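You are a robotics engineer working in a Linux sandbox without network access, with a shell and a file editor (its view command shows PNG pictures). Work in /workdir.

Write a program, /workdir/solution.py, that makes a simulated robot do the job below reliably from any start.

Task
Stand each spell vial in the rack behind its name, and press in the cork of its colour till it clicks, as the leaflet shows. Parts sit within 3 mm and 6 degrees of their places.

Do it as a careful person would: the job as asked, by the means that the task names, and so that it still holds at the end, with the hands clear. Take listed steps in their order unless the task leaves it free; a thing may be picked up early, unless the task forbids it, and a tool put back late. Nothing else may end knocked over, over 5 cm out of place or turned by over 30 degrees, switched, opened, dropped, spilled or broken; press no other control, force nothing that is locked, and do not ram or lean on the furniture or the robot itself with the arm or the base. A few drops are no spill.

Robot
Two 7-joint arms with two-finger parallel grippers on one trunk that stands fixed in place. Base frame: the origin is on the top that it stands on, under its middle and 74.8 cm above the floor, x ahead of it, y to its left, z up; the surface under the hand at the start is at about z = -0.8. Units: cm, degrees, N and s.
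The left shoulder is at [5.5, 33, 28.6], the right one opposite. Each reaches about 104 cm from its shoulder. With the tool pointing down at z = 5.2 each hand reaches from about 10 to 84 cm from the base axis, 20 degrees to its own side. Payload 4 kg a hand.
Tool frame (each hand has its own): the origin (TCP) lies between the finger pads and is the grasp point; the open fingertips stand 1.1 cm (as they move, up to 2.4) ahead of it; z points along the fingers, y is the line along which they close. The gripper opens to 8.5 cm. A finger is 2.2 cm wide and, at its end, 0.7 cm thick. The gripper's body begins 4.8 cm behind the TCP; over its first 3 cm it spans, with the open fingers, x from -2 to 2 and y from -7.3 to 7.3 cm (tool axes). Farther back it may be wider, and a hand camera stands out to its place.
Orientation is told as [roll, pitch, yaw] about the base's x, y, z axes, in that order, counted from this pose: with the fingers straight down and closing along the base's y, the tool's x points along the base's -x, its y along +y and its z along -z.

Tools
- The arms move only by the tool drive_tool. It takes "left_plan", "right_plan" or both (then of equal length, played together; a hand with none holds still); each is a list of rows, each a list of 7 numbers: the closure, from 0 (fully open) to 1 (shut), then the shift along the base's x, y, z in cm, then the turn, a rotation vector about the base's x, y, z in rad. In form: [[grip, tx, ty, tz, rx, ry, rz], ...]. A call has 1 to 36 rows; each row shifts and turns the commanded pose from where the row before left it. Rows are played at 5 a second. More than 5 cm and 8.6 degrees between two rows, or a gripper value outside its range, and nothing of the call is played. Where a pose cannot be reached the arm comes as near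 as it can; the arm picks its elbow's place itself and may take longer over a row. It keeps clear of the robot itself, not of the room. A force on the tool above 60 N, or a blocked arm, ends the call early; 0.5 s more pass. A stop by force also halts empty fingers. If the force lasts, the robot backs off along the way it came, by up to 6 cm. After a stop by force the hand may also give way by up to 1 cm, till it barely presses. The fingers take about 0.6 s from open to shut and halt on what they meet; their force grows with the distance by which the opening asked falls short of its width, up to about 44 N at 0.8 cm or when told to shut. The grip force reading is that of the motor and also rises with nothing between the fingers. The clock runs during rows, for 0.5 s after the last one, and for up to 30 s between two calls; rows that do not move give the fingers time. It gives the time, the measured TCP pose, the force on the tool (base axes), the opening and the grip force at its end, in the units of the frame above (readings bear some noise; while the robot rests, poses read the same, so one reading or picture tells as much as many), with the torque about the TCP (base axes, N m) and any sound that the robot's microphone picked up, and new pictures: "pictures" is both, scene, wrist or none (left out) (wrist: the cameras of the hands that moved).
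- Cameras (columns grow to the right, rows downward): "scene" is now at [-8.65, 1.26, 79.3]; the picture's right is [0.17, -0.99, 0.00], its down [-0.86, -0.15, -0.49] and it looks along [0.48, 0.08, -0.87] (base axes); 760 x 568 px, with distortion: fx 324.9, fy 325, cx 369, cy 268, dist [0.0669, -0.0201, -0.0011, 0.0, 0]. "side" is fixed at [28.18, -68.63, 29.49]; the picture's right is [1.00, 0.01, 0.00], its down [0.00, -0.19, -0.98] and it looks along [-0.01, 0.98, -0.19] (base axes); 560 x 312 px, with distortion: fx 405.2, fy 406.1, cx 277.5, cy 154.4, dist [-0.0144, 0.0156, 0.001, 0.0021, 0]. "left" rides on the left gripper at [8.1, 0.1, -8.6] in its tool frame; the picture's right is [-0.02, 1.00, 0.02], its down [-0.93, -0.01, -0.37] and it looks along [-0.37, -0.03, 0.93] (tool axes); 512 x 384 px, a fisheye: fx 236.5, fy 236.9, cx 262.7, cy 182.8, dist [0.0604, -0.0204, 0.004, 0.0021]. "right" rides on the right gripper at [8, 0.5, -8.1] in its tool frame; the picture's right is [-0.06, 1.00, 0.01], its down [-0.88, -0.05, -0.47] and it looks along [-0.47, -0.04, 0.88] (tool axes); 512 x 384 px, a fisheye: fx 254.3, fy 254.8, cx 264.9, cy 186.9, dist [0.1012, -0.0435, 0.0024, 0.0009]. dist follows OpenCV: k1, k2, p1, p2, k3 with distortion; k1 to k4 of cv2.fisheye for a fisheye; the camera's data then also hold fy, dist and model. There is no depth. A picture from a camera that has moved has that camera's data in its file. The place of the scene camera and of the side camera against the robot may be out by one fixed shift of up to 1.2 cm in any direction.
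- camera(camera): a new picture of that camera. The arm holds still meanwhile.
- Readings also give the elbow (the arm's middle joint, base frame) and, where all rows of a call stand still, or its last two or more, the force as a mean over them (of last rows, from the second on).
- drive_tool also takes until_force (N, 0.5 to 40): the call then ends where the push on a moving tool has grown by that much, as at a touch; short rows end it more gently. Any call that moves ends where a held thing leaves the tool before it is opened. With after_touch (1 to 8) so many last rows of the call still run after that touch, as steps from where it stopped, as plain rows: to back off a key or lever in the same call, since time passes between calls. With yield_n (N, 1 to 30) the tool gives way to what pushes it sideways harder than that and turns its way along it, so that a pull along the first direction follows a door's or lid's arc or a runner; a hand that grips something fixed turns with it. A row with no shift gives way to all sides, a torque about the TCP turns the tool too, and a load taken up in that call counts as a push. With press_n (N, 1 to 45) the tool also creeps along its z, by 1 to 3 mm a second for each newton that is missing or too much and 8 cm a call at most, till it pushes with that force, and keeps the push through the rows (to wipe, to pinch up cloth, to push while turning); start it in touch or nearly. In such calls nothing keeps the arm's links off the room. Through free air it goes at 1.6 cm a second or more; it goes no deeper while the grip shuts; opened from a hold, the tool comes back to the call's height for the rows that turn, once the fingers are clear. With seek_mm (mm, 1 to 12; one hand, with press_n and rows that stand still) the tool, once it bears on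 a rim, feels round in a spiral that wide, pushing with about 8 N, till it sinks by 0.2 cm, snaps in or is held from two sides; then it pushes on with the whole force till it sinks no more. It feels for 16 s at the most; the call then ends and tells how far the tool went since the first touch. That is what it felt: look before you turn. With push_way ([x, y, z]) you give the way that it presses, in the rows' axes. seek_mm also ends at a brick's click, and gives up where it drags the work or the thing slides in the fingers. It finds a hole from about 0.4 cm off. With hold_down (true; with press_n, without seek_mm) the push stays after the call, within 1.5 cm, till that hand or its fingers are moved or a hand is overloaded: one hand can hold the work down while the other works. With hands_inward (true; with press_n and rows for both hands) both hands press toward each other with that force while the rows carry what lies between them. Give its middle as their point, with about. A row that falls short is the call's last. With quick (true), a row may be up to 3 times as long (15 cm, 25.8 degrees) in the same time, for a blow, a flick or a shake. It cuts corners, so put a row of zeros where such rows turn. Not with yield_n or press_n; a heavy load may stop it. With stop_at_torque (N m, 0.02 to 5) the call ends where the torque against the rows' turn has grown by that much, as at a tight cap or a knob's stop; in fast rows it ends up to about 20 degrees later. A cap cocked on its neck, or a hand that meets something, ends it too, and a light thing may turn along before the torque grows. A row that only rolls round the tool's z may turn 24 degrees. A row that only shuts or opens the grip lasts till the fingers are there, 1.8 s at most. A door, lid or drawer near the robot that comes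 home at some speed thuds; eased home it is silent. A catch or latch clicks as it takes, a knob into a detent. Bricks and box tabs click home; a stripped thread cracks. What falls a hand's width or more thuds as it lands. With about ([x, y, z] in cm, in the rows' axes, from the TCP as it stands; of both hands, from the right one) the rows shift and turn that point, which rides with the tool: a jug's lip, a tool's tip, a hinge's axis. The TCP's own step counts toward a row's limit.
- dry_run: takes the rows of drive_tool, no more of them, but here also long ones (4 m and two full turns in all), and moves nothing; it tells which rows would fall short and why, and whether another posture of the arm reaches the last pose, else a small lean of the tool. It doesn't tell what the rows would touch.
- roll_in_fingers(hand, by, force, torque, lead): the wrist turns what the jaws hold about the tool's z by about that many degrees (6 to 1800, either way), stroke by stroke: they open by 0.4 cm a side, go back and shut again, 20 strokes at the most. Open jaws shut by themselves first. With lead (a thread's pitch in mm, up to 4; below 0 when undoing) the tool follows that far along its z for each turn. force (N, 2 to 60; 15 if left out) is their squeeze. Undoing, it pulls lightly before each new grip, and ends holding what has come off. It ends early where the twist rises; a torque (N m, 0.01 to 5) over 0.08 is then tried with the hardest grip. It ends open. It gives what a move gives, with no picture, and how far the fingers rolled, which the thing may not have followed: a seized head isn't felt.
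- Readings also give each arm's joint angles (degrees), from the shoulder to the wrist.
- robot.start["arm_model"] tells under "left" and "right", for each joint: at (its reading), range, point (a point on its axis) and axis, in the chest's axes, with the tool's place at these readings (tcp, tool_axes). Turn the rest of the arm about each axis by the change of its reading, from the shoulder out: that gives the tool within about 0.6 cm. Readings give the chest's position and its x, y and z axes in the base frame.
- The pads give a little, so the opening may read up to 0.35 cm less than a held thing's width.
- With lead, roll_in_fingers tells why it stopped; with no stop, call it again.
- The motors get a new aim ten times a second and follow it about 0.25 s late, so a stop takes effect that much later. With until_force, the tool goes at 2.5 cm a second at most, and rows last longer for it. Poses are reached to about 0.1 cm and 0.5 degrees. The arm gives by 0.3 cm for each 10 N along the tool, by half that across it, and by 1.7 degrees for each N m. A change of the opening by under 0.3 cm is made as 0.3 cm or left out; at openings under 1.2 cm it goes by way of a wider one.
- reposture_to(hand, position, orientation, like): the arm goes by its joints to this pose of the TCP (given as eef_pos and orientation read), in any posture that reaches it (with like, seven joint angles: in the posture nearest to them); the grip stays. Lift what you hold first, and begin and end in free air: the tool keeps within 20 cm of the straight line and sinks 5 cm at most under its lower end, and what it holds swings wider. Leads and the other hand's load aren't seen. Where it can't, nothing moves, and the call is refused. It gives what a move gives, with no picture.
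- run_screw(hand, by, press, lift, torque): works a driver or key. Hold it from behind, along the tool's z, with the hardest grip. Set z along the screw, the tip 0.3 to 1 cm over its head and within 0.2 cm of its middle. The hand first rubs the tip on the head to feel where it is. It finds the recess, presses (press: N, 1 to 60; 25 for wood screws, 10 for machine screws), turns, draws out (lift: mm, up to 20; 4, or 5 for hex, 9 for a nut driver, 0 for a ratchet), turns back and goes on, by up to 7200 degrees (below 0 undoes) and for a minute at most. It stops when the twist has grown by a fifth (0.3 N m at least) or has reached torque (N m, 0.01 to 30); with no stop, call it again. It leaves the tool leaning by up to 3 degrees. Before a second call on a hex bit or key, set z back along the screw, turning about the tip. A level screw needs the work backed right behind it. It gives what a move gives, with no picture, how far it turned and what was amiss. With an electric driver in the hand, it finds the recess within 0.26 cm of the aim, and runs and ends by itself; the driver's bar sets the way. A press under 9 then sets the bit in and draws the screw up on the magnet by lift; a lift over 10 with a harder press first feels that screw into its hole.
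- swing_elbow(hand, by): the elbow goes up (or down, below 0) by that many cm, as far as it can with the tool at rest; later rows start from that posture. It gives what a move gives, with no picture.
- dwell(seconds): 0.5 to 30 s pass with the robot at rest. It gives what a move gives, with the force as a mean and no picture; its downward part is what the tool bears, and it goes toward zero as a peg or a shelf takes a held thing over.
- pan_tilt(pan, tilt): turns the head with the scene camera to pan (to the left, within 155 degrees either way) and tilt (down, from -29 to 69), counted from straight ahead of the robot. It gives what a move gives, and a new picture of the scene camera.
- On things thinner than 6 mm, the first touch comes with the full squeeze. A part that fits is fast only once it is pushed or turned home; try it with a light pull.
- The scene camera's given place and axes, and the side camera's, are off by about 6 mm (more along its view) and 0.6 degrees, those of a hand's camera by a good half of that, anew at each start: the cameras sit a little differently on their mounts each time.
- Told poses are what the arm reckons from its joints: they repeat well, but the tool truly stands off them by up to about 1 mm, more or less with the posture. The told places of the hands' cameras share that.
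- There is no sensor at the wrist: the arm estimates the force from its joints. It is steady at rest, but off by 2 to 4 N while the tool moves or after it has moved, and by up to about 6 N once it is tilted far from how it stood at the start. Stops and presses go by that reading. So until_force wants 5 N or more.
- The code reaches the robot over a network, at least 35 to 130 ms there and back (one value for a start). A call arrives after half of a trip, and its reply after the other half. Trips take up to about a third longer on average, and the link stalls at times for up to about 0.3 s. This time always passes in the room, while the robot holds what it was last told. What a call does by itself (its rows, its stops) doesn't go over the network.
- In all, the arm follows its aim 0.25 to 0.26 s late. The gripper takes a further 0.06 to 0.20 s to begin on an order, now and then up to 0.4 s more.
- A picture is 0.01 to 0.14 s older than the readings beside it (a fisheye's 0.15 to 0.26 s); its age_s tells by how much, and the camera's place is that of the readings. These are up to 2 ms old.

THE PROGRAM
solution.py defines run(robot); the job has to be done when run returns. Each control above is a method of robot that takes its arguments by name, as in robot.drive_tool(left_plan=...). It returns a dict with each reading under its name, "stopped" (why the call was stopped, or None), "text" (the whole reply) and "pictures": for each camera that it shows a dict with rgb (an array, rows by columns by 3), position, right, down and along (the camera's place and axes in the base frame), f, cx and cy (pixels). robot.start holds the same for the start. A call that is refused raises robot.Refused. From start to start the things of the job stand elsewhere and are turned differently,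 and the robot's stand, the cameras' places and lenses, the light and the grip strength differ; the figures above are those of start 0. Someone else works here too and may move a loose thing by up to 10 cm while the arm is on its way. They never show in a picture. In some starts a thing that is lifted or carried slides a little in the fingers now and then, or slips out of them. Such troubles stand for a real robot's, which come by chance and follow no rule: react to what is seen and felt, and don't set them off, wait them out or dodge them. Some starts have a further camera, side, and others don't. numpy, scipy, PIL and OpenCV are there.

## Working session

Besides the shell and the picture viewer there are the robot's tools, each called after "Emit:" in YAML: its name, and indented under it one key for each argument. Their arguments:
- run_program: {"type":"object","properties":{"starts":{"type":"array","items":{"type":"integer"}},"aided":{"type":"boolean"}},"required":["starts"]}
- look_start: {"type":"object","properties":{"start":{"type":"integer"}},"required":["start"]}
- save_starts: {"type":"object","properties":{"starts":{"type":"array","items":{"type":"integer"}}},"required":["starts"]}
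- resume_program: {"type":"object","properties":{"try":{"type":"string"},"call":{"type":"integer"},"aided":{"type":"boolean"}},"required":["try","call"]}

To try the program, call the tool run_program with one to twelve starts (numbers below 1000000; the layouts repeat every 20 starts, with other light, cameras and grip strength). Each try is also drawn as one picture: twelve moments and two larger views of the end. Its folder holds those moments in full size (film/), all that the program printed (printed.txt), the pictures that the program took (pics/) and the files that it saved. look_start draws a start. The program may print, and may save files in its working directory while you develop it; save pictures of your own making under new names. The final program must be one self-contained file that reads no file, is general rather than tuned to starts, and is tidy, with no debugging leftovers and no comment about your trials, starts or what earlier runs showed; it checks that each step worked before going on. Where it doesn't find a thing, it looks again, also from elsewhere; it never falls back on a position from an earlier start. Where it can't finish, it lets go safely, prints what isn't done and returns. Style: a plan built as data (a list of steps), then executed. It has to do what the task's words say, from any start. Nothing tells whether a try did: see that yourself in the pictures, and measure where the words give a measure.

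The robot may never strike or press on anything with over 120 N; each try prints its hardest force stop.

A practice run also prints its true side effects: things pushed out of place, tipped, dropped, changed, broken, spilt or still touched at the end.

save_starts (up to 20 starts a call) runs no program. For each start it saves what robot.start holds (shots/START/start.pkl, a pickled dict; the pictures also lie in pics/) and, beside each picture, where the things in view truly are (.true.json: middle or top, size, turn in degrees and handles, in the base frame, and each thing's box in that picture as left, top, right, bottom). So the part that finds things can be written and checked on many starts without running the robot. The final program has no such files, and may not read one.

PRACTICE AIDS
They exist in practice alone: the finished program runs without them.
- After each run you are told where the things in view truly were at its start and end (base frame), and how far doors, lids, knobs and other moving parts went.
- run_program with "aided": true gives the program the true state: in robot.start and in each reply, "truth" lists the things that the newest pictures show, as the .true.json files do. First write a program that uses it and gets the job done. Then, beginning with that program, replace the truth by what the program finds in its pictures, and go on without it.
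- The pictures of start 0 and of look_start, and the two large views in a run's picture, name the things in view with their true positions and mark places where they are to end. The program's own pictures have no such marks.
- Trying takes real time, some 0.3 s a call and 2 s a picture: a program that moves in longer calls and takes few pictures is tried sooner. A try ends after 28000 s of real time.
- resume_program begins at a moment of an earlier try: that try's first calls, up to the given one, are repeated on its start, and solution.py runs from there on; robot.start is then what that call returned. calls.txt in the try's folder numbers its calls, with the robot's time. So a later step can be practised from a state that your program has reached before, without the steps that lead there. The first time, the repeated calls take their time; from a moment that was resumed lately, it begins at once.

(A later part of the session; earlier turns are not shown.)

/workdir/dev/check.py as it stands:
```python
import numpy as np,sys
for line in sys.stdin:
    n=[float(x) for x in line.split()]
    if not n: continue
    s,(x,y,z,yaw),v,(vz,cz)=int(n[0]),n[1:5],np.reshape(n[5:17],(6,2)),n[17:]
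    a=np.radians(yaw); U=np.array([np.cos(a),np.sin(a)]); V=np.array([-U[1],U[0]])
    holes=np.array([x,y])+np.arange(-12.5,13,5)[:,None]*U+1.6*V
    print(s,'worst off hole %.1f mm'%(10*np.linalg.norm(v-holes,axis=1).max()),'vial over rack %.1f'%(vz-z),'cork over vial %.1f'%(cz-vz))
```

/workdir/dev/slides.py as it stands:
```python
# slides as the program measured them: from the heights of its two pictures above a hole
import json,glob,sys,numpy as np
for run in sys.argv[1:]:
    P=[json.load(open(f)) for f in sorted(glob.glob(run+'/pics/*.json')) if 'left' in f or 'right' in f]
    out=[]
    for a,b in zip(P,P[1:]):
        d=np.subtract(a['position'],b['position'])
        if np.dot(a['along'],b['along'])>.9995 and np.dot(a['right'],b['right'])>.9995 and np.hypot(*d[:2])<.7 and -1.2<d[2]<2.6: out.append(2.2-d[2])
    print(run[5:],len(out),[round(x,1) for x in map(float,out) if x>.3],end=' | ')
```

View /workdir/runs/040_start1145/film.png

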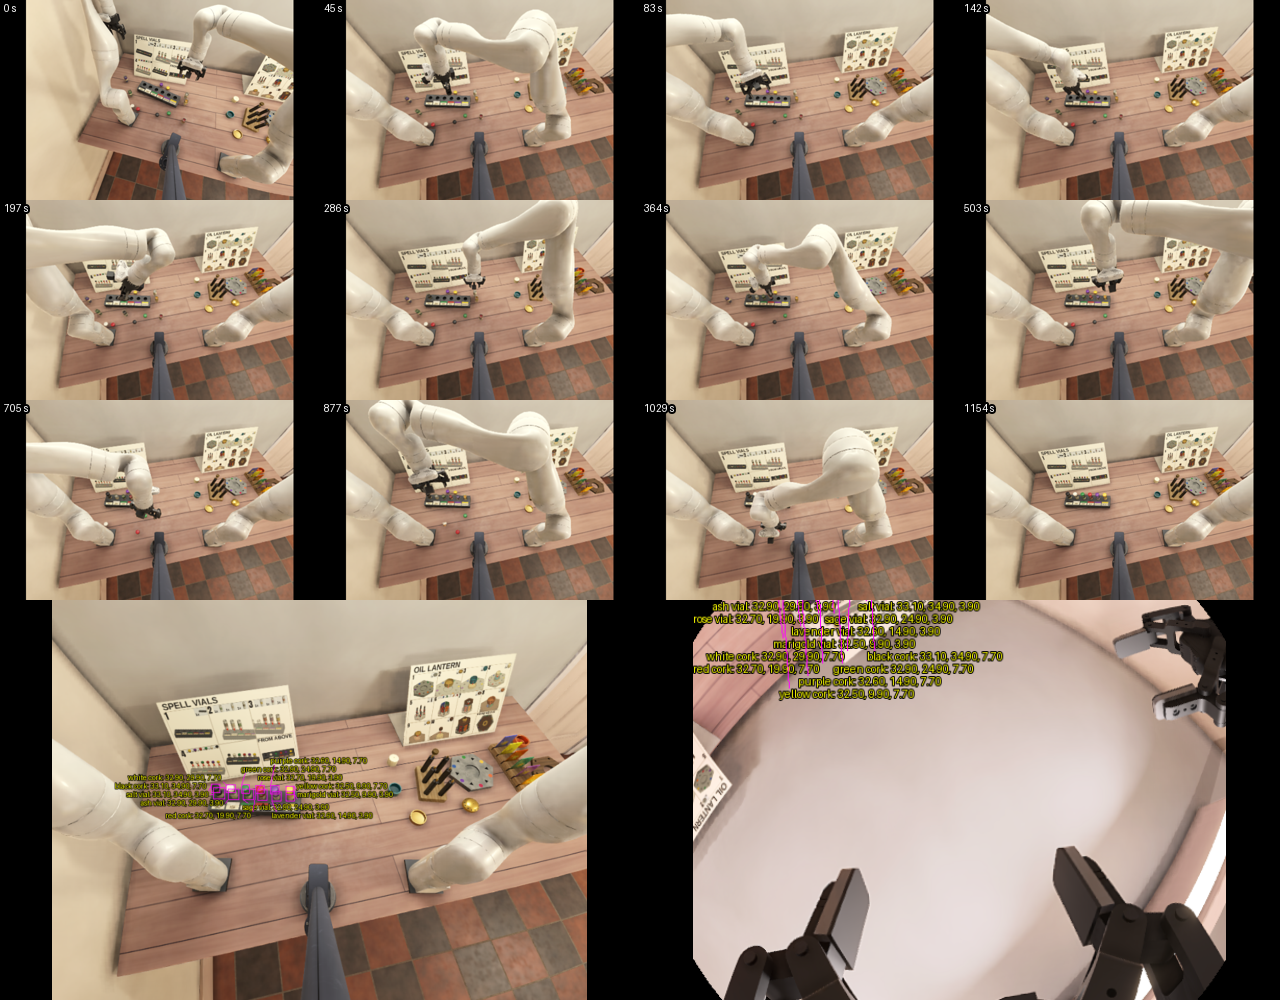

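Emit:
run_program:
  starts: [31400,77702,150883,222224,360005,404048,500012,612354,700015,815236,909099,987645]

```text
start 31400: the program ran to its end; ended at 809 s after 433 calls; force stops 0; side effects: none; picture: runs/041_start31400/film.png
truly, at the start (base frame, cm): salt vial middle [28.2, 35.5, 2.9], turned -138.0 degrees; ash vial middle [46.6, -9.9, 2.9], turned -94.0 degrees; sage vial middle [20.3, 30.4, 2.9], turned 67.0 degrees; rose vial middle [17.6, 1.4, 2.9], turned 91.0 degrees; lavender vial middle [48.6, 35.0, 2.9], turned -146.0 degrees; marigold vial middle [38.4, -16.5, 2.9], turned 162.0 degrees; black cork middle [18.8, 13.3, 0.4], turned -99.0 degrees; white cork middle [39.6, 28.3, 0.4], turned -112.0 degrees; green cork middle [26.7, -8.1, 0.4], turned -114.0 degrees; red cork middle [27.9, 4.6, 0.4], turned -86.0 degrees; purple cork middle [46.1, 13.9, 0.4], turned -90.0 degrees; yellow cork middle [44.5, 4.4, 0.4], turned 30.0 degrees; vial rack middle [36.7, 9.5, 1.0], turned -97.0 degrees; leaflet middle [63.5, 3.8, 12.4], turned -97.0 degrees
truly, at the end (base frame, cm): salt vial middle [39.8, 21.7, 3.9], turned 169.0 degrees; ash vial middle [39.2, 16.7, 3.9], turned -159.0 degrees; sage vial middle [38.6, 11.8, 3.9], turned -120.0 degrees; rose vial middle [38.0, 6.8, 3.9], turned 78.0 degrees; lavender vial middle [37.4, 1.8, 3.9], turned -54.0 degrees; marigold vial middle [36.8, -3.1, 3.9], turned -130.0 degrees; black cork middle [39.8, 21.7, 7.8], turned -139.0 degrees; white cork middle [39.2, 16.7, 7.8], turned -94.0 degrees; green cork middle [38.6, 11.8, 7.8], turned -169.0 degrees; red cork middle [38.0, 6.8, 7.8], turned -136.0 degrees; purple cork middle [37.4, 1.8, 7.8], turned -139.0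 degrees; yellow cork middle [36.8, -3.1, 7.8], turned -22.0 degrees
fit: the right arm was stopped in row 4 (right hand): the held thing left the tool; the commanded pose is now the measured one
All vials stand corked in the rack.

start 77702: the program ran to its end; ended at 660 s after 336 calls; force stops 0; side effects: none; picture: runs/041_start77702/film.png
truly, at the start (base frame, cm): salt vial middle [9.3, 20.2, 2.8], turned -99.0 degrees; ash vial middle [41.2, -22.0, 2.8], turned -67.0 degrees; sage vial middle [29.8, 30.6, 2.8], turned -135.0 degrees; rose vial middle [18.5, -25.9, 2.8], turned -56.0 degrees; lavender vial middle [20.1, 24.6, 2.8], turned 100.0 degrees; marigold vial middle [41.6, -16.2, 2.8], turned -75.0 degrees; black cork middle [14.2, -2.6, 0.2], turned 15.0 degrees; white cork middle [15.6, 16.4, 0.2], turned -81.0 degrees; green cork middle [27.7, -23.2, 0.2], turned -114.0 degrees; red cork middle [21.2, 0.5, 0.2], turned -101.0 degrees; purple cork middle [40.1, 5.2, 0.2], turned -84.0 degrees; yellow cork middle [37.9, -2.9, 0.2], turned -54.0 degrees; leaflet middle [54.0, 10.0, 12.3], turned -91.0 degrees; vial rack middle [30.0, 1.9, 0.8], turned -92.0 degrees; votive candle middle [41.7, -51.8, 0.8], turned -136.0 degrees
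truly, at the end (base frame, cm): salt vial middle [32.0, 14.4, 3.8], turned -155.0 degrees; ash vial middle [31.9, 9.4, 3.8], turned -71.0 degrees; sage vial middle [31.7, 4.4, 3.8], turned 165.0 degrees; rose vial middle [31.5, -0.6, 3.8], turned 115.0 degrees; lavender vial middle [31.3, -5.6, 3.8], turned 17.0 degrees; marigold vial middle [31.1, -10.6, 3.8], turned -120.0 degrees; black cork middle [32.0, 14.4, 7.6], turned -58.0 degrees; white cork middle [31.9, 9.4, 7.6], turned -129.0 degrees; green cork middle [31.7, 4.4, 7.6], turned -66.0 degrees; red cork middle [31.5, -0.6, 7.6], turned -53.0 degrees; purple cork middle [31.3, -5.6, 7.6], turned -35.0 degrees; yellow cork middle [31.1, -10.6, 7.6], turned -7.0 degrees
All vials stand corked in the rack.

start 150883: the program ran to its end; ended at 706 s after 354 calls; force stops 0; side effects: none; picture: runs/041_start150883/film.png
truly, at the start (base frame, cm): salt vial middle [5.2, 22.4, 3.0], turned -63.0 degrees; ash vial middle [46.2, -5.6, 3.0], turned -78.0 degrees; sage vial middle [13.6, 27.5, 3.0], turned 160.0 degrees; rose vial middle [18.6, -14.5, 3.0], turned 55.0 degrees; lavender vial middle [30.2, 34.3, 3.0], turned -70.0 degrees; marigold vial middle [45.8, -11.2, 3.0], turned -122.0 degrees; black cork middle [17.3, 9.4, 0.4], turned 37.0 degrees; white cork middle [24.1, 31.6, 0.4], turned 173.0 degrees; green cork middle [18.9, -3.4, 0.4], turned -87.0 degrees; red cork middle [18.7, 14.8, 0.4], turned -117.0 degrees; purple cork middle [38.7, 29.7, 0.4], turned 23.0 degrees; yellow cork middle [45.5, 8.0, 0.4], turned -85.0 degrees; leaflet middle [58.6, 13.9, 12.5], turned -76.0 degrees; vial rack middle [31.8, 10.2, 1.0], turned -76.0 degrees; candle cup middle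 [41.9, -36.6, 0.4], turned -89.0 degrees
truly, at the end (base frame, cm): salt vial middle [30.2, 22.8, 4.0], turned -91.0 degrees; ash vial middle [31.4, 17.9, 4.0], turned 162.0 degrees; sage vial middle [32.7, 13.1, 4.0], turned 112.0 degrees; rose vial middle [33.9, 8.3, 4.0], turned 112.0 degrees; lavender vial middle [35.2, 3.4, 4.0], turned -11.0 degrees; marigold vial middle [36.5, -1.4, 4.0], turned -158.0 degrees; black cork middle [30.2, 22.8, 7.8], turned -29.0 degrees; white cork middle [31.4, 17.9, 7.8], turned 105.0 degrees; green cork middle [32.7, 13.1, 7.8], turned -138.0 degrees; red cork middle [33.9, 8.3, 7.8], turned -168.0 degrees; purple cork middle [35.2, 3.4, 7.8], turned -23.0 degrees; yellow cork middle [36.5, -1.4, 7.8], turned -97.0 degrees
All vials stand corked in the rack.

start 222224: the program ran to its end; ended at 876 s after 432 calls; force stops 0; side effects: none; picture: runs/041_start222224/film.png
truly, at the start (base frame, cm): salt vial middle [6.4, 22.3, 3.6], turned -53.0 degrees; ash vial middle [27.9, -22.8, 3.6], turned -79.0 degrees; sage vial middle [14.0, 31.5, 3.6], turned 15.0 degrees; rose vial middle [18.7, -16.3, 3.6], turned -116.0 degrees; lavender vial middle [28.0, 26.7, 3.6], turned -134.0 degrees; marigold vial middle [37.9, -15.8, 3.6], turned -104.0 degrees; black cork middle [15.9, 7.8, 1.1], turned -93.0 degrees; white cork middle [20.4, 25.9, 1.1], turned -162.0 degrees; green cork middle [11.4, -4.3, 1.1], turned -58.0 degrees; red cork middle [13.5, 16.9, 1.1], turned -115.0 degrees; purple cork middle [36.7, 4.2, 1.1], turned -54.0 degrees; yellow cork middle [35.8, -4.0, 1.1], turned -51.0 degrees; leaflet middle [53.1, 4.9, 13.1], turned -90.0 degrees; vial rack middle [26.9,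 6.2, 1.7], turned -92.0 degrees
truly, at the end (base frame, cm): salt vial middle [29.0, 18.7, 4.6], turned -65.0 degrees; ash vial middle [28.8, 13.7, 4.6], turned -18.0 degrees; sage vial middle [28.6, 8.6, 4.6], turned 78.0 degrees; rose vial middle [28.4, 3.7, 4.6], turned -57.0 degrees; lavender vial middle [28.1, -1.3, 4.6], turned 159.0 degrees; marigold vial middle [27.9, -6.3, 4.6], turned -156.0 degrees; black cork middle [29.0, 18.7, 8.5], turned -141.0 degrees; white cork middle [28.8, 13.7, 8.5], turned -135.0 degrees; green cork middle [28.6, 8.6, 8.5], turned -127.0 degrees; red cork middle [28.4, 3.7, 8.5], turned -164.0 degrees; purple cork middle [28.1, -1.3, 8.5], turned -117.0 degrees; yellow cork middle [27.9, -6.3, 8.5], turned -115.0 degrees
fit: no arm has a clear way there
All vials stand corked in the rack.

start 360005: the program ran to its end; ended at 1093 s after 548 calls; force stops 0; side effects: none; picture: runs/041_start360005/film.png
truly, at the start (base frame, cm): salt vial middle [13.8, 45.5, 2.8], turned 117.0 degrees; ash vial middle [37.4, 3.2, 2.8], turned 92.0 degrees; sage vial middle [22.0, 40.7, 2.8], turned -163.0 degrees; rose vial middle [18.7, -1.2, 2.8], turned -64.0 degrees; lavender vial middle [31.4, 50.3, 2.8], turned -96.0 degrees; marigold vial middle [32.2, 1.8, 2.8], turned 131.0 degrees; black cork middle [16.0, 16.3, 0.2], turned -68.0 degrees; white cork middle [14.5, 34.9, 0.2], turned -61.0 degrees; green cork middle [20.4, 9.5, 0.2], turned -81.0 degrees; red cork middle [14.1, 30.2, 0.2], turned -93.0 degrees; purple cork middle [39.6, 23.9, 0.2], turned -111.0 degrees; yellow cork middle [38.9, 18.0, 0.2], turned -96.0 degrees; leaflet middle [53.1, 29.8, 12.3], turned -77.0 degrees;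 vial rack middle [31.2, 22.4, 0.8], turned -91.0 degrees; candle cup middle [37.5, -28.5, 0.2], turned -105.0 degrees; votive candle middle [50.7, -29.7, 0.8], turned -22.0 degrees
truly, at the end (base frame, cm): salt vial middle [33.1, 34.9, 3.8], turned 44.0 degrees; ash vial middle [33.0, 30.0, 3.8], turned 31.0 degrees; sage vial middle [32.9, 24.9, 3.8], turned -123.0 degrees; rose vial middle [32.7, 19.9, 3.8], turned -123.0 degrees; lavender vial middle [32.6, 14.9, 3.8], turned -27.0 degrees; marigold vial middle [32.5, 9.9, 3.8], turned -168.0 degrees; black cork middle [33.1, 34.9, 7.6], turned -29.0 degrees; white cork middle [33.0, 30.0, 7.6], turned -157.0 degrees; green cork middle [32.9, 24.9, 7.6], turned -129.0 degrees; red cork middle [32.7, 19.9, 7.6], turned 166.0 degrees; purple cork middle [32.6, 14.9, 7.6], turned 178.0 degrees; yellow cork middle [32.5, 9.9, 7.6], turned -162.0 degrees
fit: the red cork is not where it was
fit: the white cork is not where it was
fit: no arm has a clear way there
All vials stand corked in the rack.

start 404048: the program ran to its end; ended at 680 s after 352 calls; force stops 0; side effects: none; picture: runs/041_start404048/film.png
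truly, at the start (base frame, cm): salt vial middle [14.0, 25.6, 3.5], turned -37.0 degrees; ash vial middle [23.1, -24.4, 3.5], turned -93.0 degrees; sage vial middle [24.1, 29.0, 3.5], turned 61.0 degrees; rose vial middle [16.7, -8.1, 3.5], turned -117.0 degrees; lavender vial middle [43.6, 29.6, 3.5], turned -75.0 degrees; marigold vial middle [37.9, -25.4, 3.5], turned -74.0 degrees; black cork middle [19.0, 1.4, 1.0], turned 97.0 degrees; white cork middle [20.5, 15.1, 1.0], turned -128.0 degrees; green cork middle [12.2, -2.4, 1.0], turned -60.0 degrees; red cork middle [21.2, 7.6, 1.0], turned -87.0 degrees; purple cork middle [40.7, 18.8, 1.0], turned -59.0 degrees; yellow cork middle [42.3, -3.6, 1.0], turned -46.0 degrees; vial rack middle [32.8, 4.2, 1.6], turned -86.0 degrees; leaflet middle [58.8, 5.3, 13.0], turned -79.0 degrees
truly, at the end (base frame, cm): salt vial middle [33.6, 16.7, 4.5], turned -148.0 degrees; ash vial middle [33.9, 11.8, 4.5], turned -20.0 degrees; sage vial middle [34.3, 6.8, 4.5], turned -14.0 degrees; rose vial middle [34.6, 1.8, 4.5], turned -45.0 degrees; lavender vial middle [35.0, -3.2, 4.5], turned 29.0 degrees; marigold vial middle [35.3, -8.2, 4.5], turned -15.0 degrees; black cork middle [33.6, 16.7, 8.4], turned 170.0 degrees; white cork middle [33.9, 11.8, 8.4], turned 173.0 degrees; green cork middle [34.3, 6.8, 8.4], turned -107.0 degrees; red cork middle [34.6, 1.8, 8.4], turned -136.0 degrees; purple cork middle [35.0, -3.2, 8.4], turned -82.0 degrees; yellow cork middle [35.3, -8.2, 8.4], turned -84.0 degrees
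All vials stand corked in the rack.

start 500012: the program ran to its end; ended at 730 s after 371 calls; force stops 0; side effects: none; picture: runs/041_start500012/film.png
truly, at the start (base frame, cm): salt vial middle [9.3, 13.9, 3.1], turned 155.0 degrees; ash vial middle [28.3, -16.0, 3.1], turned -91.0 degrees; sage vial middle [24.5, 41.0, 3.1], turned 166.0 degrees; rose vial middle [34.9, -11.6, 3.1], turned -80.0 degrees; lavender vial middle [16.2, 31.9, 3.1], turned -88.0 degrees; marigold vial middle [44.0, -15.4, 3.1], turned -108.0 degrees; black cork middle [16.5, 7.6, 0.6], turned -59.0 degrees; white cork middle [11.7, 25.3, 0.6], turned -87.0 degrees; green cork middle [9.7, 2.4, 0.6], turned -51.0 degrees; red cork middle [10.9, 8.5, 0.6], turned -68.0 degrees; purple cork middle [36.2, 10.4, 0.6], turned -113.0 degrees; yellow cork middle [42.6, 2.5, 0.6], turned -81.0 degrees; leaflet middle [54.2, 10.2, 12.7], turned -76.0 degrees; vial rack middle [28.3, 8.8, 1.2], turned -77.0 degrees; votive candle middle [49.4, -38.8, 1.1], turned -25.0 degrees; candle cup middle [37.9, -39.9, 0.6], turned -88.0 degrees
truly, at the end (base frame, cm): salt vial middle [27.0, 21.4, 4.1], turned 151.0 degrees; ash vial middle [28.1, 16.5, 4.1], turned -41.0 degrees; sage vial middle [29.3, 11.7, 4.1], turned -168.0 degrees; rose vial middle [30.4, 6.8, 4.1], turned -128.0 degrees; lavender vial middle [31.5, 2.0, 4.1], turned -160.0 degrees; marigold vial middle [32.7, -2.9, 4.1], turned -140.0 degrees; black cork middle [27.0, 21.4, 8.0], turned -102.0 degrees; white cork middle [28.1, 16.5, 8.0], turned 25.0 degrees; green cork middle [29.3, 11.7, 8.0], turned -112.0 degrees; red cork middle [30.4, 6.8, 8.0], turned -112.0 degrees; purple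 cork middle [31.5, 2.0, 8.0], turned -159.0 degrees; yellow cork middle [32.7, -2.9, 8.0], turned -141.0 degrees
fit: the ash vial is not where it was
fit: no arm has a clear way there
All vials stand corked in the rack.

start 612354: the program ran to its end; ended at 662 s after 342 calls; force stops 0; side effects: none; picture: runs/041_start612354/film.png
truly, at the start (base frame, cm): salt vial middle [18.9, 32.6, 3.6], turned -118.0 degrees; ash vial middle [31.6, -14.2, 3.6], turned -18.0 degrees; sage vial middle [30.7, 33.8, 3.6], turned -81.0 degrees; rose vial middle [17.8, -13.9, 3.6], turned -132.0 degrees; lavender vial middle [42.5, 32.8, 3.6], turned -90.0 degrees; marigold vial middle [43.9, -14.7, 3.6], turned -117.0 degrees; black cork middle [20.9, 13.6, 1.0], turned -102.0 degrees; white cork middle [27.2, 26.1, 1.0], turned 114.0 degrees; green cork middle [20.4, -3.4, 1.0], turned 65.0 degrees; red cork middle [27.8, 7.3, 1.0], turned 4.0 degrees; purple cork middle [48.2, 20.1, 1.0], turned -130.0 degrees; yellow cork middle [46.8, 3.7, 1.0], turned -67.0 degrees; vial rack middle [35.0, 9.5, 1.6], turned -92.0 degrees; leaflet middle [61.6, 13.6, 13.1], turned -91.0 degrees
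truly, at the end (base frame, cm): salt vial middle [37.0, 22.0, 4.6], turned 116.0 degrees; ash vial middle [36.9, 17.0, 4.6], turned -78.0 degrees; sage vial middle [36.7, 12.0, 4.6], turned -65.0 degrees; rose vial middle [36.5, 7.0, 4.6], turned -73.0 degrees; lavender vial middle [36.3, 2.0, 4.6], turned 10.0 degrees; marigold vial middle [36.1, -3.0, 4.6], turned -57.0 degrees; black cork middle [37.0, 22.0, 8.4], turned -150.0 degrees; white cork middle [36.9, 17.0, 8.4], turned 50.0 degrees; green cork middle [36.7, 12.0, 8.4], turned 16.0 degrees; red cork middle [36.5, 7.0, 8.4], turned -44.0 degrees; purple cork middle [36.3, 2.0, 8.4], turned -157.0 degrees; yellow cork middle [36.1, -3.0, 8.4], turned -66.0 degrees
All vials stand corked in the rack.

start 700015: the program ran to its end; ended at 682 s after 352 calls; force stops 0; side effects: none; picture: runs/041_start700015/film.png
truly, at the start (base frame, cm): salt vial middle [31.3, 19.1, 3.5], turned 33.0 degrees; ash vial middle [22.0, -36.0, 3.5], turned -71.0 degrees; sage vial middle [28.5, 12.6, 3.5], turned -140.0 degrees; rose vial middle [16.5, -17.6, 3.5], turned -133.0 degrees; lavender vial middle [45.9, 4.9, 3.5], turned -109.0 degrees; marigold vial middle [35.0, -31.8, 3.5], turned -131.0 degrees; black cork middle [17.3, -13.1, 0.9], turned -22.0 degrees; white cork middle [17.7, 4.2, 0.9], turned -114.0 degrees; green cork middle [25.7, -27.0, 0.9], turned -100.0 degrees; red cork middle [23.1, -2.4, 0.9], turned -32.0 degrees; purple cork middle [43.3, -12.9, 0.9], turned -82.0 degrees; yellow cork middle [43.5, -17.7, 0.9], turned -135.0 degrees; leaflet middle [59.7, -12.3, 13.0], turned -103.0 degrees; vial rack middle [34.9, -7.6, 1.5], turned -98.0 degrees
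truly, at the end (base frame, cm): salt vial middle [38.3, 4.5, 4.5], turned 5.0 degrees; ash vial middle [37.6, -0.4, 4.5], turned 77.0 degrees; sage vial middle [36.8, -5.4, 4.5], turned 155.0 degrees; rose vial middle [36.1, -10.3, 4.5], turned -80.0 degrees; lavender vial middle [35.4, -15.2, 4.5], turned -61.0 degrees; marigold vial middle [34.6, -20.2, 4.5], turned -80.0 degrees; black cork middle [38.3, 4.5, 8.3], turned 22.0 degrees; white cork middle [37.6, -0.4, 8.3], turned -157.0 degrees; green cork middle [36.8, -5.4, 8.3], turned -52.0 degrees; red cork middle [36.1, -10.3, 8.3], turned 19.0 degrees; purple cork middle [35.4, -15.2, 8.3], turned -93.0 degrees; yellow cork middle [34.6, -20.2, 8.3], turned -102.0 degrees
All vials stand corked in the rack.

start 815236: the program ran to its end; ended at 616 s after 314 calls; force stops 0; side effects: none; picture: runs/041_start815236/film.png
truly, at the start (base frame, cm): salt vial middle [31.8, 27.7, 2.8], turned -87.0 degrees; ash vial middle [40.8, -27.5, 2.8], turned 161.0 degrees; sage vial middle [28.1, 23.8, 2.8], turned -76.0 degrees; rose vial middle [28.1, -18.3, 2.8], turned -124.0 degrees; lavender vial middle [44.1, 18.6, 2.8], turned -49.0 degrees; marigold vial middle [39.7, -15.9, 2.8], turned -86.0 degrees; black cork middle [18.0, -3.2, 0.3], turned -51.0 degrees; white cork middle [19.1, 20.5, 0.3], turned -79.0 degrees; green cork middle [21.4, 2.7, 0.3], turned -93.0 degrees; red cork middle [24.5, 8.9, 0.3], turned -101.0 degrees; purple cork middle [44.2, -3.7, 0.3], turned 173.0 degrees; yellow cork middle [43.5, -10.0, 0.3], turned -13.0 degrees; leaflet middle [58.3, 0.7, 12.3], turned -97.0 degrees; vial rack middle [32.4, 2.3, 0.9], turned -96.0 degrees; votive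 candle middle [37.2, -48.6, 0.8], turned -102.0 degrees
truly, at the end (base frame, cm): salt vial middle [35.3, 14.5, 3.8], turned -98.0 degrees; ash vial middle [34.8, 9.6, 3.8], turned 132.0 degrees; sage vial middle [34.3, 4.6, 3.8], turned -126.0 degrees; rose vial middle [33.7, -0.4, 3.8], turned -55.0 degrees; lavender vial middle [33.2, -5.3, 3.8], turned -4.0 degrees; marigold vial middle [32.8, -10.3, 3.8], turned -18.0 degrees; black cork middle [35.3, 14.5, 7.7], turned -31.0 degrees; white cork middle [34.8, 9.6, 7.7], turned -131.0 degrees; green cork middle [34.3, 4.6, 7.7], turned -146.0 degrees; red cork middle [33.7, -0.4, 7.7], turned -157.0 degrees; purple cork middle [33.2, -5.3, 7.7], turned 105.0 degrees; yellow cork middle [32.8, -10.3, 7.7], turned -72.0 degrees
All vials stand corked in the rack.

start 909099: the program ran to its end; ended at 658 s after 351 calls; force stops 0; side effects: none; picture: runs/041_start909099/film.png
truly, at the start (base frame, cm): salt vial middle [9.7, 19.2, 3.3], turned -128.0 degrees; ash vial middle [38.0, -20.6, 3.3], turned -77.0 degrees; sage vial middle [23.1, 28.4, 3.3], turned -135.0 degrees; rose vial middle [21.7, -14.2, 3.3], turned -32.0 degrees; lavender vial middle [32.5, 35.5, 3.3], turned -88.0 degrees; marigold vial middle [46.7, -9.4, 3.3], turned 142.0 degrees; black cork middle [28.7, -3.3, 0.8], turned -47.0 degrees; white cork middle [18.9, 19.5, 0.8], turned -79.0 degrees; green cork middle [15.4, 0.0, 0.8], turned -99.0 degrees; red cork middle [24.6, 9.6, 0.8], turned -95.0 degrees; purple cork middle [47.3, 17.1, 0.8], turned 123.0 degrees; yellow cork middle [49.1, 6.8, 0.8], turned 64.0 degrees; leaflet middle [62.7, 2.0, 12.8], turned -83.0 degrees; vial rack middle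 [36.8, 6.9, 1.4], turned -81.0 degrees; candle cup middle [44.7, -41.3, 0.8], turned -83.0 degrees; votive candle middle [55.7, -39.7, 1.3], turned -40.0 degrees
truly, at the end (base frame, cm): salt vial middle [36.5, 19.5, 4.3], turned 179.0 degrees; ash vial middle [37.2, 14.5, 4.3], turned -108.0 degrees; sage vial middle [38.0, 9.6, 4.3], turned 146.0 degrees; rose vial middle [38.8, 4.6, 4.3], turned 32.0 degrees; lavender vial middle [39.6, -0.3, 4.3], turned 44.0 degrees; marigold vial middle [40.4, -5.2, 4.3], turned -154.0 degrees; black cork middle [36.5, 19.5, 8.2], turned 1.0 degrees; white cork middle [37.2, 14.5, 8.2], turned -134.0 degrees; green cork middle [38.0, 9.6, 8.2], turned -99.0 degrees; red cork middle [38.8, 4.6, 8.2], turned -150.0 degrees; purple cork middle [39.6, -0.3, 8.2], turned 68.0 degrees; yellow cork middle [40.4, -5.2, 8.2], turned 8.0 degrees
All vials stand corked in the rack.

start 987645: the program ran to its end; ended at 1370 s after 669 calls; force stops 0; side effects: none; picture: runs/041_start987645/film.png
truly, at the start (base frame, cm): salt vial middle [13.8, 45.5, 2.8], turned 117.0 degrees; ash vial middle [37.4, 3.3, 2.8], turned 92.0 degrees; sage vial middle [22.0, 40.7, 2.8], turned -163.0 degrees; rose vial middle [18.7, -1.2, 2.8], turned -64.0 degrees; lavender vial middle [31.4, 50.3, 2.8], turned -96.0 degrees; marigold vial middle [32.2, 1.8, 2.8], turned 131.0 degrees; black cork middle [16.0, 16.3, 0.2], turned -68.0 degrees; white cork middle [14.5, 34.9, 0.2], turned -61.0 degrees; green cork middle [20.4, 9.5, 0.2], turned -81.0 degrees; red cork middle [14.1, 30.2, 0.2], turned -93.0 degrees; purple cork middle [39.6, 23.9, 0.2], turned -111.0 degrees; yellow cork middle [38.9, 18.0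, 0.2], turned -96.0 degrees; vial rack middle [31.2, 22.5, 0.8], turned -91.0 degrees; leaflet middle [53.1, 29.8, 12.3], turned -77.0 degrees; candle cup middle [37.5, -28.5, 0.2], turned -105.0 degrees; votive candle middle [50.7, -29.7, 0.8], turned -22.0 degrees
truly, at the end (base frame, cm): salt vial middle [33.1, 34.9, 3.8], turned 44.0 degrees; ash vial middle [32.9, 30.0, 3.8], turned 33.0 degrees; sage vial middle [32.8, 24.9, 3.8], turned -122.0 degrees; rose vial middle [32.7, 19.9, 3.8], turned -122.0 degrees; lavender vial middle [32.6, 14.9, 3.8], turned -36.0 degrees; marigold vial middle [32.5, 9.9, 3.8], turned -168.0 degrees; black cork middle [33.1, 34.9, 7.7], turned -32.0 degrees; white cork middle [32.9, 30.0, 7.7], turned -110.0 degrees; green cork middle [32.8, 24.9, 7.7], turned -131.0 degrees; red cork middle [32.7, 19.9, 7.7], turned 83.0 degrees; purple cork middle [32.6, 14.9, 7.7], turned -168.0 degrees; yellow cork middle [32.5, 9.9, 7.7], turned -162.0 degrees
fit: the white cork is not where it was
fit: no arm has a clear way there
All vials stand corked in the rack.
```

```bash
cd /workdir && python dev/slides.py runs/040_* runs/041_*; echo; python dev/check.py <<'EOF'
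31400 36.7 9.5 1.0 -97 39.8 21.7 39.2 16.7 38.6 11.8 38.0 6.8 37.4 1.8 36.8 -3.1 3.9 7.8
77702 30.0 1.9 0.8 -92 32.0 14.4 31.9 9.4 31.7 4.4 31.5 -0.6 31.3 -5.6 31.1 -10.6 3.8 7.6
150883 31.8 10.2 1.0 -76 30.2 22.8 31.4 17.9 32.7 13.1 33.9 8.3 35.2 3.4 36.5 -1.4 4.0 7.8
222224 26.9 6.2 1.7 -92 29.0 18.7 28.8 13.7 28.6 8.6 28.4 3.7 28.1 -1.3 27.9 -6.3 4.6 8.5
360005 31.2 22.4 0.8 -91 33.1 34.9 33.0 30.0 32.9 24.9 32.7 19.9 32.6 14.9 32.5 9.9 3.8 7.6
404048 32.8 4.2 1.6 -86 33.6 16.7 33.9 11.8 34.3 6.8 34.6 1.8 35.0 -3.2 35.3 -8.2 4.5 8.4
500012 28.3 8.8 1.2 -77 27.0 21.4 28.1 16.5 29.3 11.7 30.4 6.8 31.5 2.0 32.7 -2.9 4.1 8.0
612354 35.0 9.5 1.6 -92 37.0 22.0 36.9 17.0 36.7 12.0 36.5 7.0 36.3 2.0 36.1 -3.0 4.6 8.4
700015 34.9 -7.6 1.5 -98 38.3 4.5 37.6 -0.4 36.8 -5.4 36.1 -10.3 35.4 -15.2 34.6 -20.2 4.5 8.3
815236 32.4 2.3 0.9 -96 35.3 14.5 34.8 9.6 34.3 4.6 33.7 -0.4 33.2 -5.3 32.8 -10.3 3.8 7.7
909099 36.8 6.9 1.4 -81 36.5 19.5 37.2 14.5 38.0 9.6 38.8 4.6 39.6 -0.3 40.4 -5.2 4.3 8.2
987645 31.2 22.5 0.8 -91 33.1 34.9 32.9 30.0 32.8 24.9 32.7 19.9 32.6 14.9 32.5 9.9 3.8 7.7
EOF
cat src/[1-6]*.py dev/harness.py > solution.py
```

```text
040_start1001 12 [] | 040_start1006 12 [] | 040_start1069 12 [] | 040_start1070 12 [] | 040_start1086 12 [0.9] | 040_start1098 12 [] | 040_start1121 12 [] | 040_start1131 12 [] | 040_start1145 12 [] | 040_start2007 12 [] | 040_start2013 12 [0.4] | 040_start2017 12 [] | 041_start150883 12 [] | 041_start222224 12 [] | 041_start31400 12 [0.7] | 041_start360005 12 [] | 041_start404048 12 [0.4] | 041_start500012 12 [1.9] | 041_start612354 12 [] | 041_start700015 12 [1.5] | 041_start77702 12 [] | 041_start815236 12 [0.4] | 041_start909099 12 [] | 041_start987645 12 [] | 
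31400 worst off hole 0.7 mm vial over rack 2.9 cork over vial 3.9
77702 worst off hole 0.8 mm vial over rack 3.0 cork over vial 3.8
150883 worst off hole 1.9 mm vial over rack 3.0 cork over vial 3.8
222224 worst off hole 1.7 mm vial over rack 2.9 cork over vial 3.9
360005 worst off hole 1.5 mm vial over rack 3.0 cork over vial 3.8
404048 worst off hole 1.1 mm vial over rack 2.9 cork over vial 3.9
500012 worst off hole 1.5 mm vial over rack 2.9 cork over vial 3.9
612354 worst off hole 0.8 mm vial over rack 3.0 cork over vial 3.8
700015 worst off hole 1.4 mm vial over rack 3.0 cork over vial 3.8
815236 worst off hole 1.2 mm vial over rack 2.9 cork over vial 3.9
909099 worst off hole 0.9 mm vial over rack 2.9 cork over vial 3.9
987645 worst off hole 1.1 mm vial over rack 3.0 cork over vial 3.9
```

Emit:
run_program:
  starts: [1145,360005,987645,222224,31400]
  aided: true

```text
start 1145: the program ran to its end; ended at 1398 s after 735 calls; force stops 0; side effects: none; picture: runs/042_start1145/film.png
truly, at the start (base frame, cm): salt vial middle [13.8, 45.5, 2.9], turned 117.0 degrees; ash vial middle [37.4, 3.2, 2.9], turned 92.0 degrees; sage vial middle [22.0, 40.7, 2.9], turned -163.0 degrees; rose vial middle [18.7, -1.2, 2.9], turned -64.0 degrees; lavender vial middle [31.4, 50.3, 2.9], turned -96.0 degrees; marigold vial middle [32.2, 1.8, 2.9], turned 131.0 degrees; black cork middle [16.0, 16.3, 0.3], turned -68.0 degrees; white cork middle [14.5, 34.9, 0.3], turned -61.0 degrees; green cork middle [20.4, 9.5, 0.3], turned -81.0 degrees; red cork middle [14.1, 30.2, 0.3], turned -93.0 degrees; purple cork middle [39.6, 23.9, 0.3], turned -111.0 degrees; yellow cork middle [38.9, 18.0, 0.3], turned -96.0 degrees; vial rack middle [31.2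, 22.4, 0.9], turned -91.0 degrees; leaflet middle [53.1, 29.8, 12.4], turned -77.0 degrees; candle cup middle [37.5, -28.5, 0.3], turned -105.0 degrees
truly, at the end (base frame, cm): salt vial middle [33.0, 34.9, 3.9], turned 45.0 degrees; ash vial middle [32.9, 29.9, 3.9], turned 32.0 degrees; sage vial middle [32.8, 24.9, 3.9], turned -121.0 degrees; rose vial middle [32.7, 19.9, 3.9], turned -123.0 degrees; lavender vial middle [32.6, 14.9, 3.9], turned -37.0 degrees; marigold vial middle [32.5, 9.9, 3.9], turned -167.0 degrees; black cork middle [33.0, 34.9, 7.7], turned -31.0 degrees; white cork middle [32.9, 29.9, 7.7], turned 17.0 degrees; green cork middle [32.8, 24.9, 7.7], turned -130.0 degrees; red cork middle [32.7, 19.9, 7.7], turned -176.0 degrees; purple cork middle [32.6, 14.9, 7.7], turned -167.0 degrees; yellow cork middle [32.5, 9.9, 7.7], turned -160.0 degrees
All vials stand corked in the rack.

start 360005: the program ran to its end; ended at 1177 s after 601 calls; force stops 0; side effects: none; picture: runs/042_start360005/film.png
truly, at the start (base frame, cm): salt vial middle [13.8, 45.5, 2.8], turned 117.0 degrees; ash vial middle [37.4, 3.2, 2.8], turned 92.0 degrees; sage vial middle [22.0, 40.7, 2.8], turned -163.0 degrees; rose vial middle [18.7, -1.2, 2.8], turned -64.0 degrees; lavender vial middle [31.4, 50.3, 2.8], turned -96.0 degrees; marigold vial middle [32.2, 1.8, 2.8], turned 131.0 degrees; black cork middle [16.0, 16.3, 0.2], turned -68.0 degrees; white cork middle [14.5, 34.9, 0.2], turned -61.0 degrees; green cork middle [20.4, 9.5, 0.2], turned -81.0 degrees; red cork middle [14.1, 30.2, 0.2], turned -93.0 degrees; purple cork middle [39.6, 23.9, 0.2], turned -111.0 degrees; yellow cork middle [38.9, 18.0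, 0.2], turned -96.0 degrees; leaflet middle [53.1, 29.8, 12.3], turned -77.0 degrees; vial rack middle [31.2, 22.4, 0.8], turned -91.0 degrees; candle cup middle [37.5, -28.5, 0.2], turned -105.0 degrees; votive candle middle [50.7, -29.7, 0.8], turned -22.0 degrees
truly, at the end (base frame, cm): salt vial middle [33.1, 35.0, 3.8], turned 53.0 degrees; ash vial middle [33.0, 29.9, 3.8], turned 32.0 degrees; sage vial middle [32.9, 24.9, 3.8], turned -123.0 degrees; rose vial middle [32.8, 19.9, 3.8], turned -123.0 degrees; lavender vial middle [32.7, 14.9, 3.8], turned -27.0 degrees; marigold vial middle [32.5, 9.9, 3.8], turned -167.0 degrees; black cork middle [33.1, 35.0, 7.6], turned -23.0 degrees; white cork middle [33.0, 29.9, 7.6], turned -146.0 degrees; green cork middle [32.9, 24.9, 7.6], turned -132.0 degrees; red cork middle [32.8, 19.9, 7.6], turned 84.0 degrees; purple cork middle [32.7, 14.9, 7.6], turned -174.0 degrees; yellow cork middle [32.5, 9.9, 7.6], turned -161.0 degrees
All vials stand corked in the rack.

start 987645: the program ran to its end; ended at 2600 s after 1197 calls; force stops 0; side effects: none; picture: runs/042_start987645/film.png
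truly, at the start (base frame, cm): salt vial middle [13.8, 45.5, 2.8], turned 117.0 degrees; ash vial middle [37.4, 3.3, 2.8], turned 92.0 degrees; sage vial middle [22.0, 40.7, 2.8], turned -163.0 degrees; rose vial middle [18.7, -1.2, 2.8], turned -64.0 degrees; lavender vial middle [31.4, 50.3, 2.8], turned -96.0 degrees; marigold vial middle [32.2, 1.8, 2.8], turned 131.0 degrees; black cork middle [16.0, 16.3, 0.2], turned -68.0 degrees; white cork middle [14.5, 34.9, 0.2], turned -61.0 degrees; green cork middle [20.4, 9.5, 0.2], turned -81.0 degrees; red cork middle [14.1, 30.2, 0.2], turned -93.0 degrees; purple cork middle [39.6, 23.9, 0.2], turned -111.0 degrees; yellow cork middle [38.9, 18.0, 0.2], turned -96.0 degrees; vial rack middle [31.2, 22.5, 0.8], turned -91.0 degrees; leaflet middle [53.1, 29.8, 12.3], turned -77.0 degrees; candle cup middle [37.5, -28.5, 0.2], turned -105.0 degrees; votive candle middle [50.7, -29.7, 0.8], turned -22.0 degrees
truly, at the end (base frame, cm): salt vial middle [33.1, 35.0, 3.8], turned 43.0 degrees; ash vial middle [32.9, 30.0, 3.8], turned 33.0 degrees; sage vial middle [32.8, 24.9, 3.8], turned -122.0 degrees; rose vial middle [32.7, 19.9, 3.8], turned -122.0 degrees; lavender vial middle [32.6, 14.9, 3.8], turned -36.0 degrees; marigold vial middle [32.5, 9.9, 3.8], turned -167.0 degrees; black cork middle [33.1, 35.0, 7.7], turned -32.0 degrees; white cork middle [14.5, 34.9, 0.2], turned -61.0 degrees; green cork middle [32.8, 24.9, 7.7], turned -135.0 degrees; red cork middle [32.7, 19.9, 7.7], turned -109.0 degrees; purple cork middle [32.6, 14.9, 7.7], turned -168.0 degrees; yellow cork middle [32.5, 9.9, 7.7], turned -162.0 degrees
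Not done: the white cork is not in its place; the white cork has not clicked

start 222224: the program ran to its end; ended at 772 s after 380 calls; force stops 0; side effects: none; picture: runs/042_start222224/film.png
truly, at the start (base frame, cm): salt vial middle [6.4, 22.3, 3.6], turned -53.0 degrees; ash vial middle [27.9, -22.8, 3.6], turned -79.0 degrees; sage vial middle [14.0, 31.5, 3.6], turned 15.0 degrees; rose vial middle [18.7, -16.3, 3.6], turned -116.0 degrees; lavender vial middle [28.0, 26.7, 3.6], turned -134.0 degrees; marigold vial middle [37.9, -15.8, 3.6], turned -104.0 degrees; black cork middle [15.9, 7.8, 1.1], turned -93.0 degrees; white cork middle [20.4, 25.9, 1.1], turned -162.0 degrees; green cork middle [11.4, -4.3, 1.1], turned -58.0 degrees; red cork middle [13.5, 16.9, 1.1], turned -115.0 degrees; purple cork middle [36.7, 4.2, 1.1], turned -54.0 degrees; yellow cork middle [35.8, -4.0, 1.1], turned -51.0 degrees; leaflet middle [53.1, 4.9, 13.1], turned -90.0 degrees; vial rack middle [26.9, 6.2, 1.7], turned -92.0 degrees
truly, at the end (base frame, cm): salt vial middle [29.0, 18.7, 4.6], turned -101.0 degrees; ash vial middle [28.8, 13.7, 4.6], turned -19.0 degrees; sage vial middle [28.6, 8.6, 4.6], turned 47.0 degrees; rose vial middle [28.4, 3.7, 4.6], turned -56.0 degrees; lavender vial middle [28.1, -1.3, 4.6], turned 160.0 degrees; marigold vial middle [28.0, -6.3, 4.6], turned -156.0 degrees; black cork middle [29.0, 18.7, 8.5], turned -139.0 degrees; white cork middle [28.8, 13.7, 8.5], turned -137.0 degrees; green cork middle [28.6, 8.6, 8.5], turned -126.0 degrees; red cork middle [28.4, 3.7, 8.5], turned -175.0 degrees; purple cork middle [28.1, -1.3, 8.5], turned -117.0 degrees; yellow cork middle [28.0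, -6.3, 8.5], turned -114.0 degrees
All vials stand corked in the rack.

start 31400: the program ran to its end; ended at 648 s after 359 calls; force stops 0; side effects: none; picture: runs/042_start31400/film.png
truly, at the start (base frame, cm): salt vial middle [28.2, 35.5, 2.9], turned -138.0 degrees; ash vial middle [46.6, -9.9, 2.9], turned -94.0 degrees; sage vial middle [20.3, 30.4, 2.9], turned 67.0 degrees; rose vial middle [17.6, 1.4, 2.9], turned 91.0 degrees; lavender vial middle [48.6, 35.0, 2.9], turned -146.0 degrees; marigold vial middle [38.4, -16.5, 2.9], turned 162.0 degrees; black cork middle [18.8, 13.3, 0.4], turned -99.0 degrees; white cork middle [39.6, 28.3, 0.4], turned -112.0 degrees; green cork middle [26.7, -8.1, 0.4], turned -114.0 degrees; red cork middle [27.9, 4.6, 0.4], turned -86.0 degrees; purple cork middle [46.1, 13.9, 0.4], turned -90.0 degrees; yellow cork middle [44.5, 4.4, 0.4], turned 30.0 degrees; vial rack middle [36.7, 9.5, 1.0], turned -97.0 degrees; leaflet middle [63.5, 3.8, 12.4], turned -97.0 degrees
truly, at the end (base frame, cm): salt vial middle [39.8, 21.7, 3.9], turned 174.0 degrees; ash vial middle [39.2, 16.7, 3.9], turned -154.0 degrees; sage vial middle [38.6, 11.8, 3.9], turned -134.0 degrees; rose vial middle [38.0, 6.8, 3.9], turned 39.0 degrees; lavender vial middle [37.4, 1.8, 3.9], turned -54.0 degrees; marigold vial middle [36.8, -3.1, 3.9], turned -130.0 degrees; black cork middle [39.8, 21.7, 7.8], turned -150.0 degrees; white cork middle [39.2, 16.7, 7.8], turned -92.0 degrees; green cork middle [38.6, 11.8, 7.8], turned -165.0 degrees; red cork middle [38.0, 6.8, 7.8], turned -137.0 degrees; purple cork middle [37.4, 1.8, 7.8], turned -137.0 degrees; yellow cork middle [36.8, -3.1, 7.8],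 turned -22.0 degrees
All vials stand corked in the rack.
```

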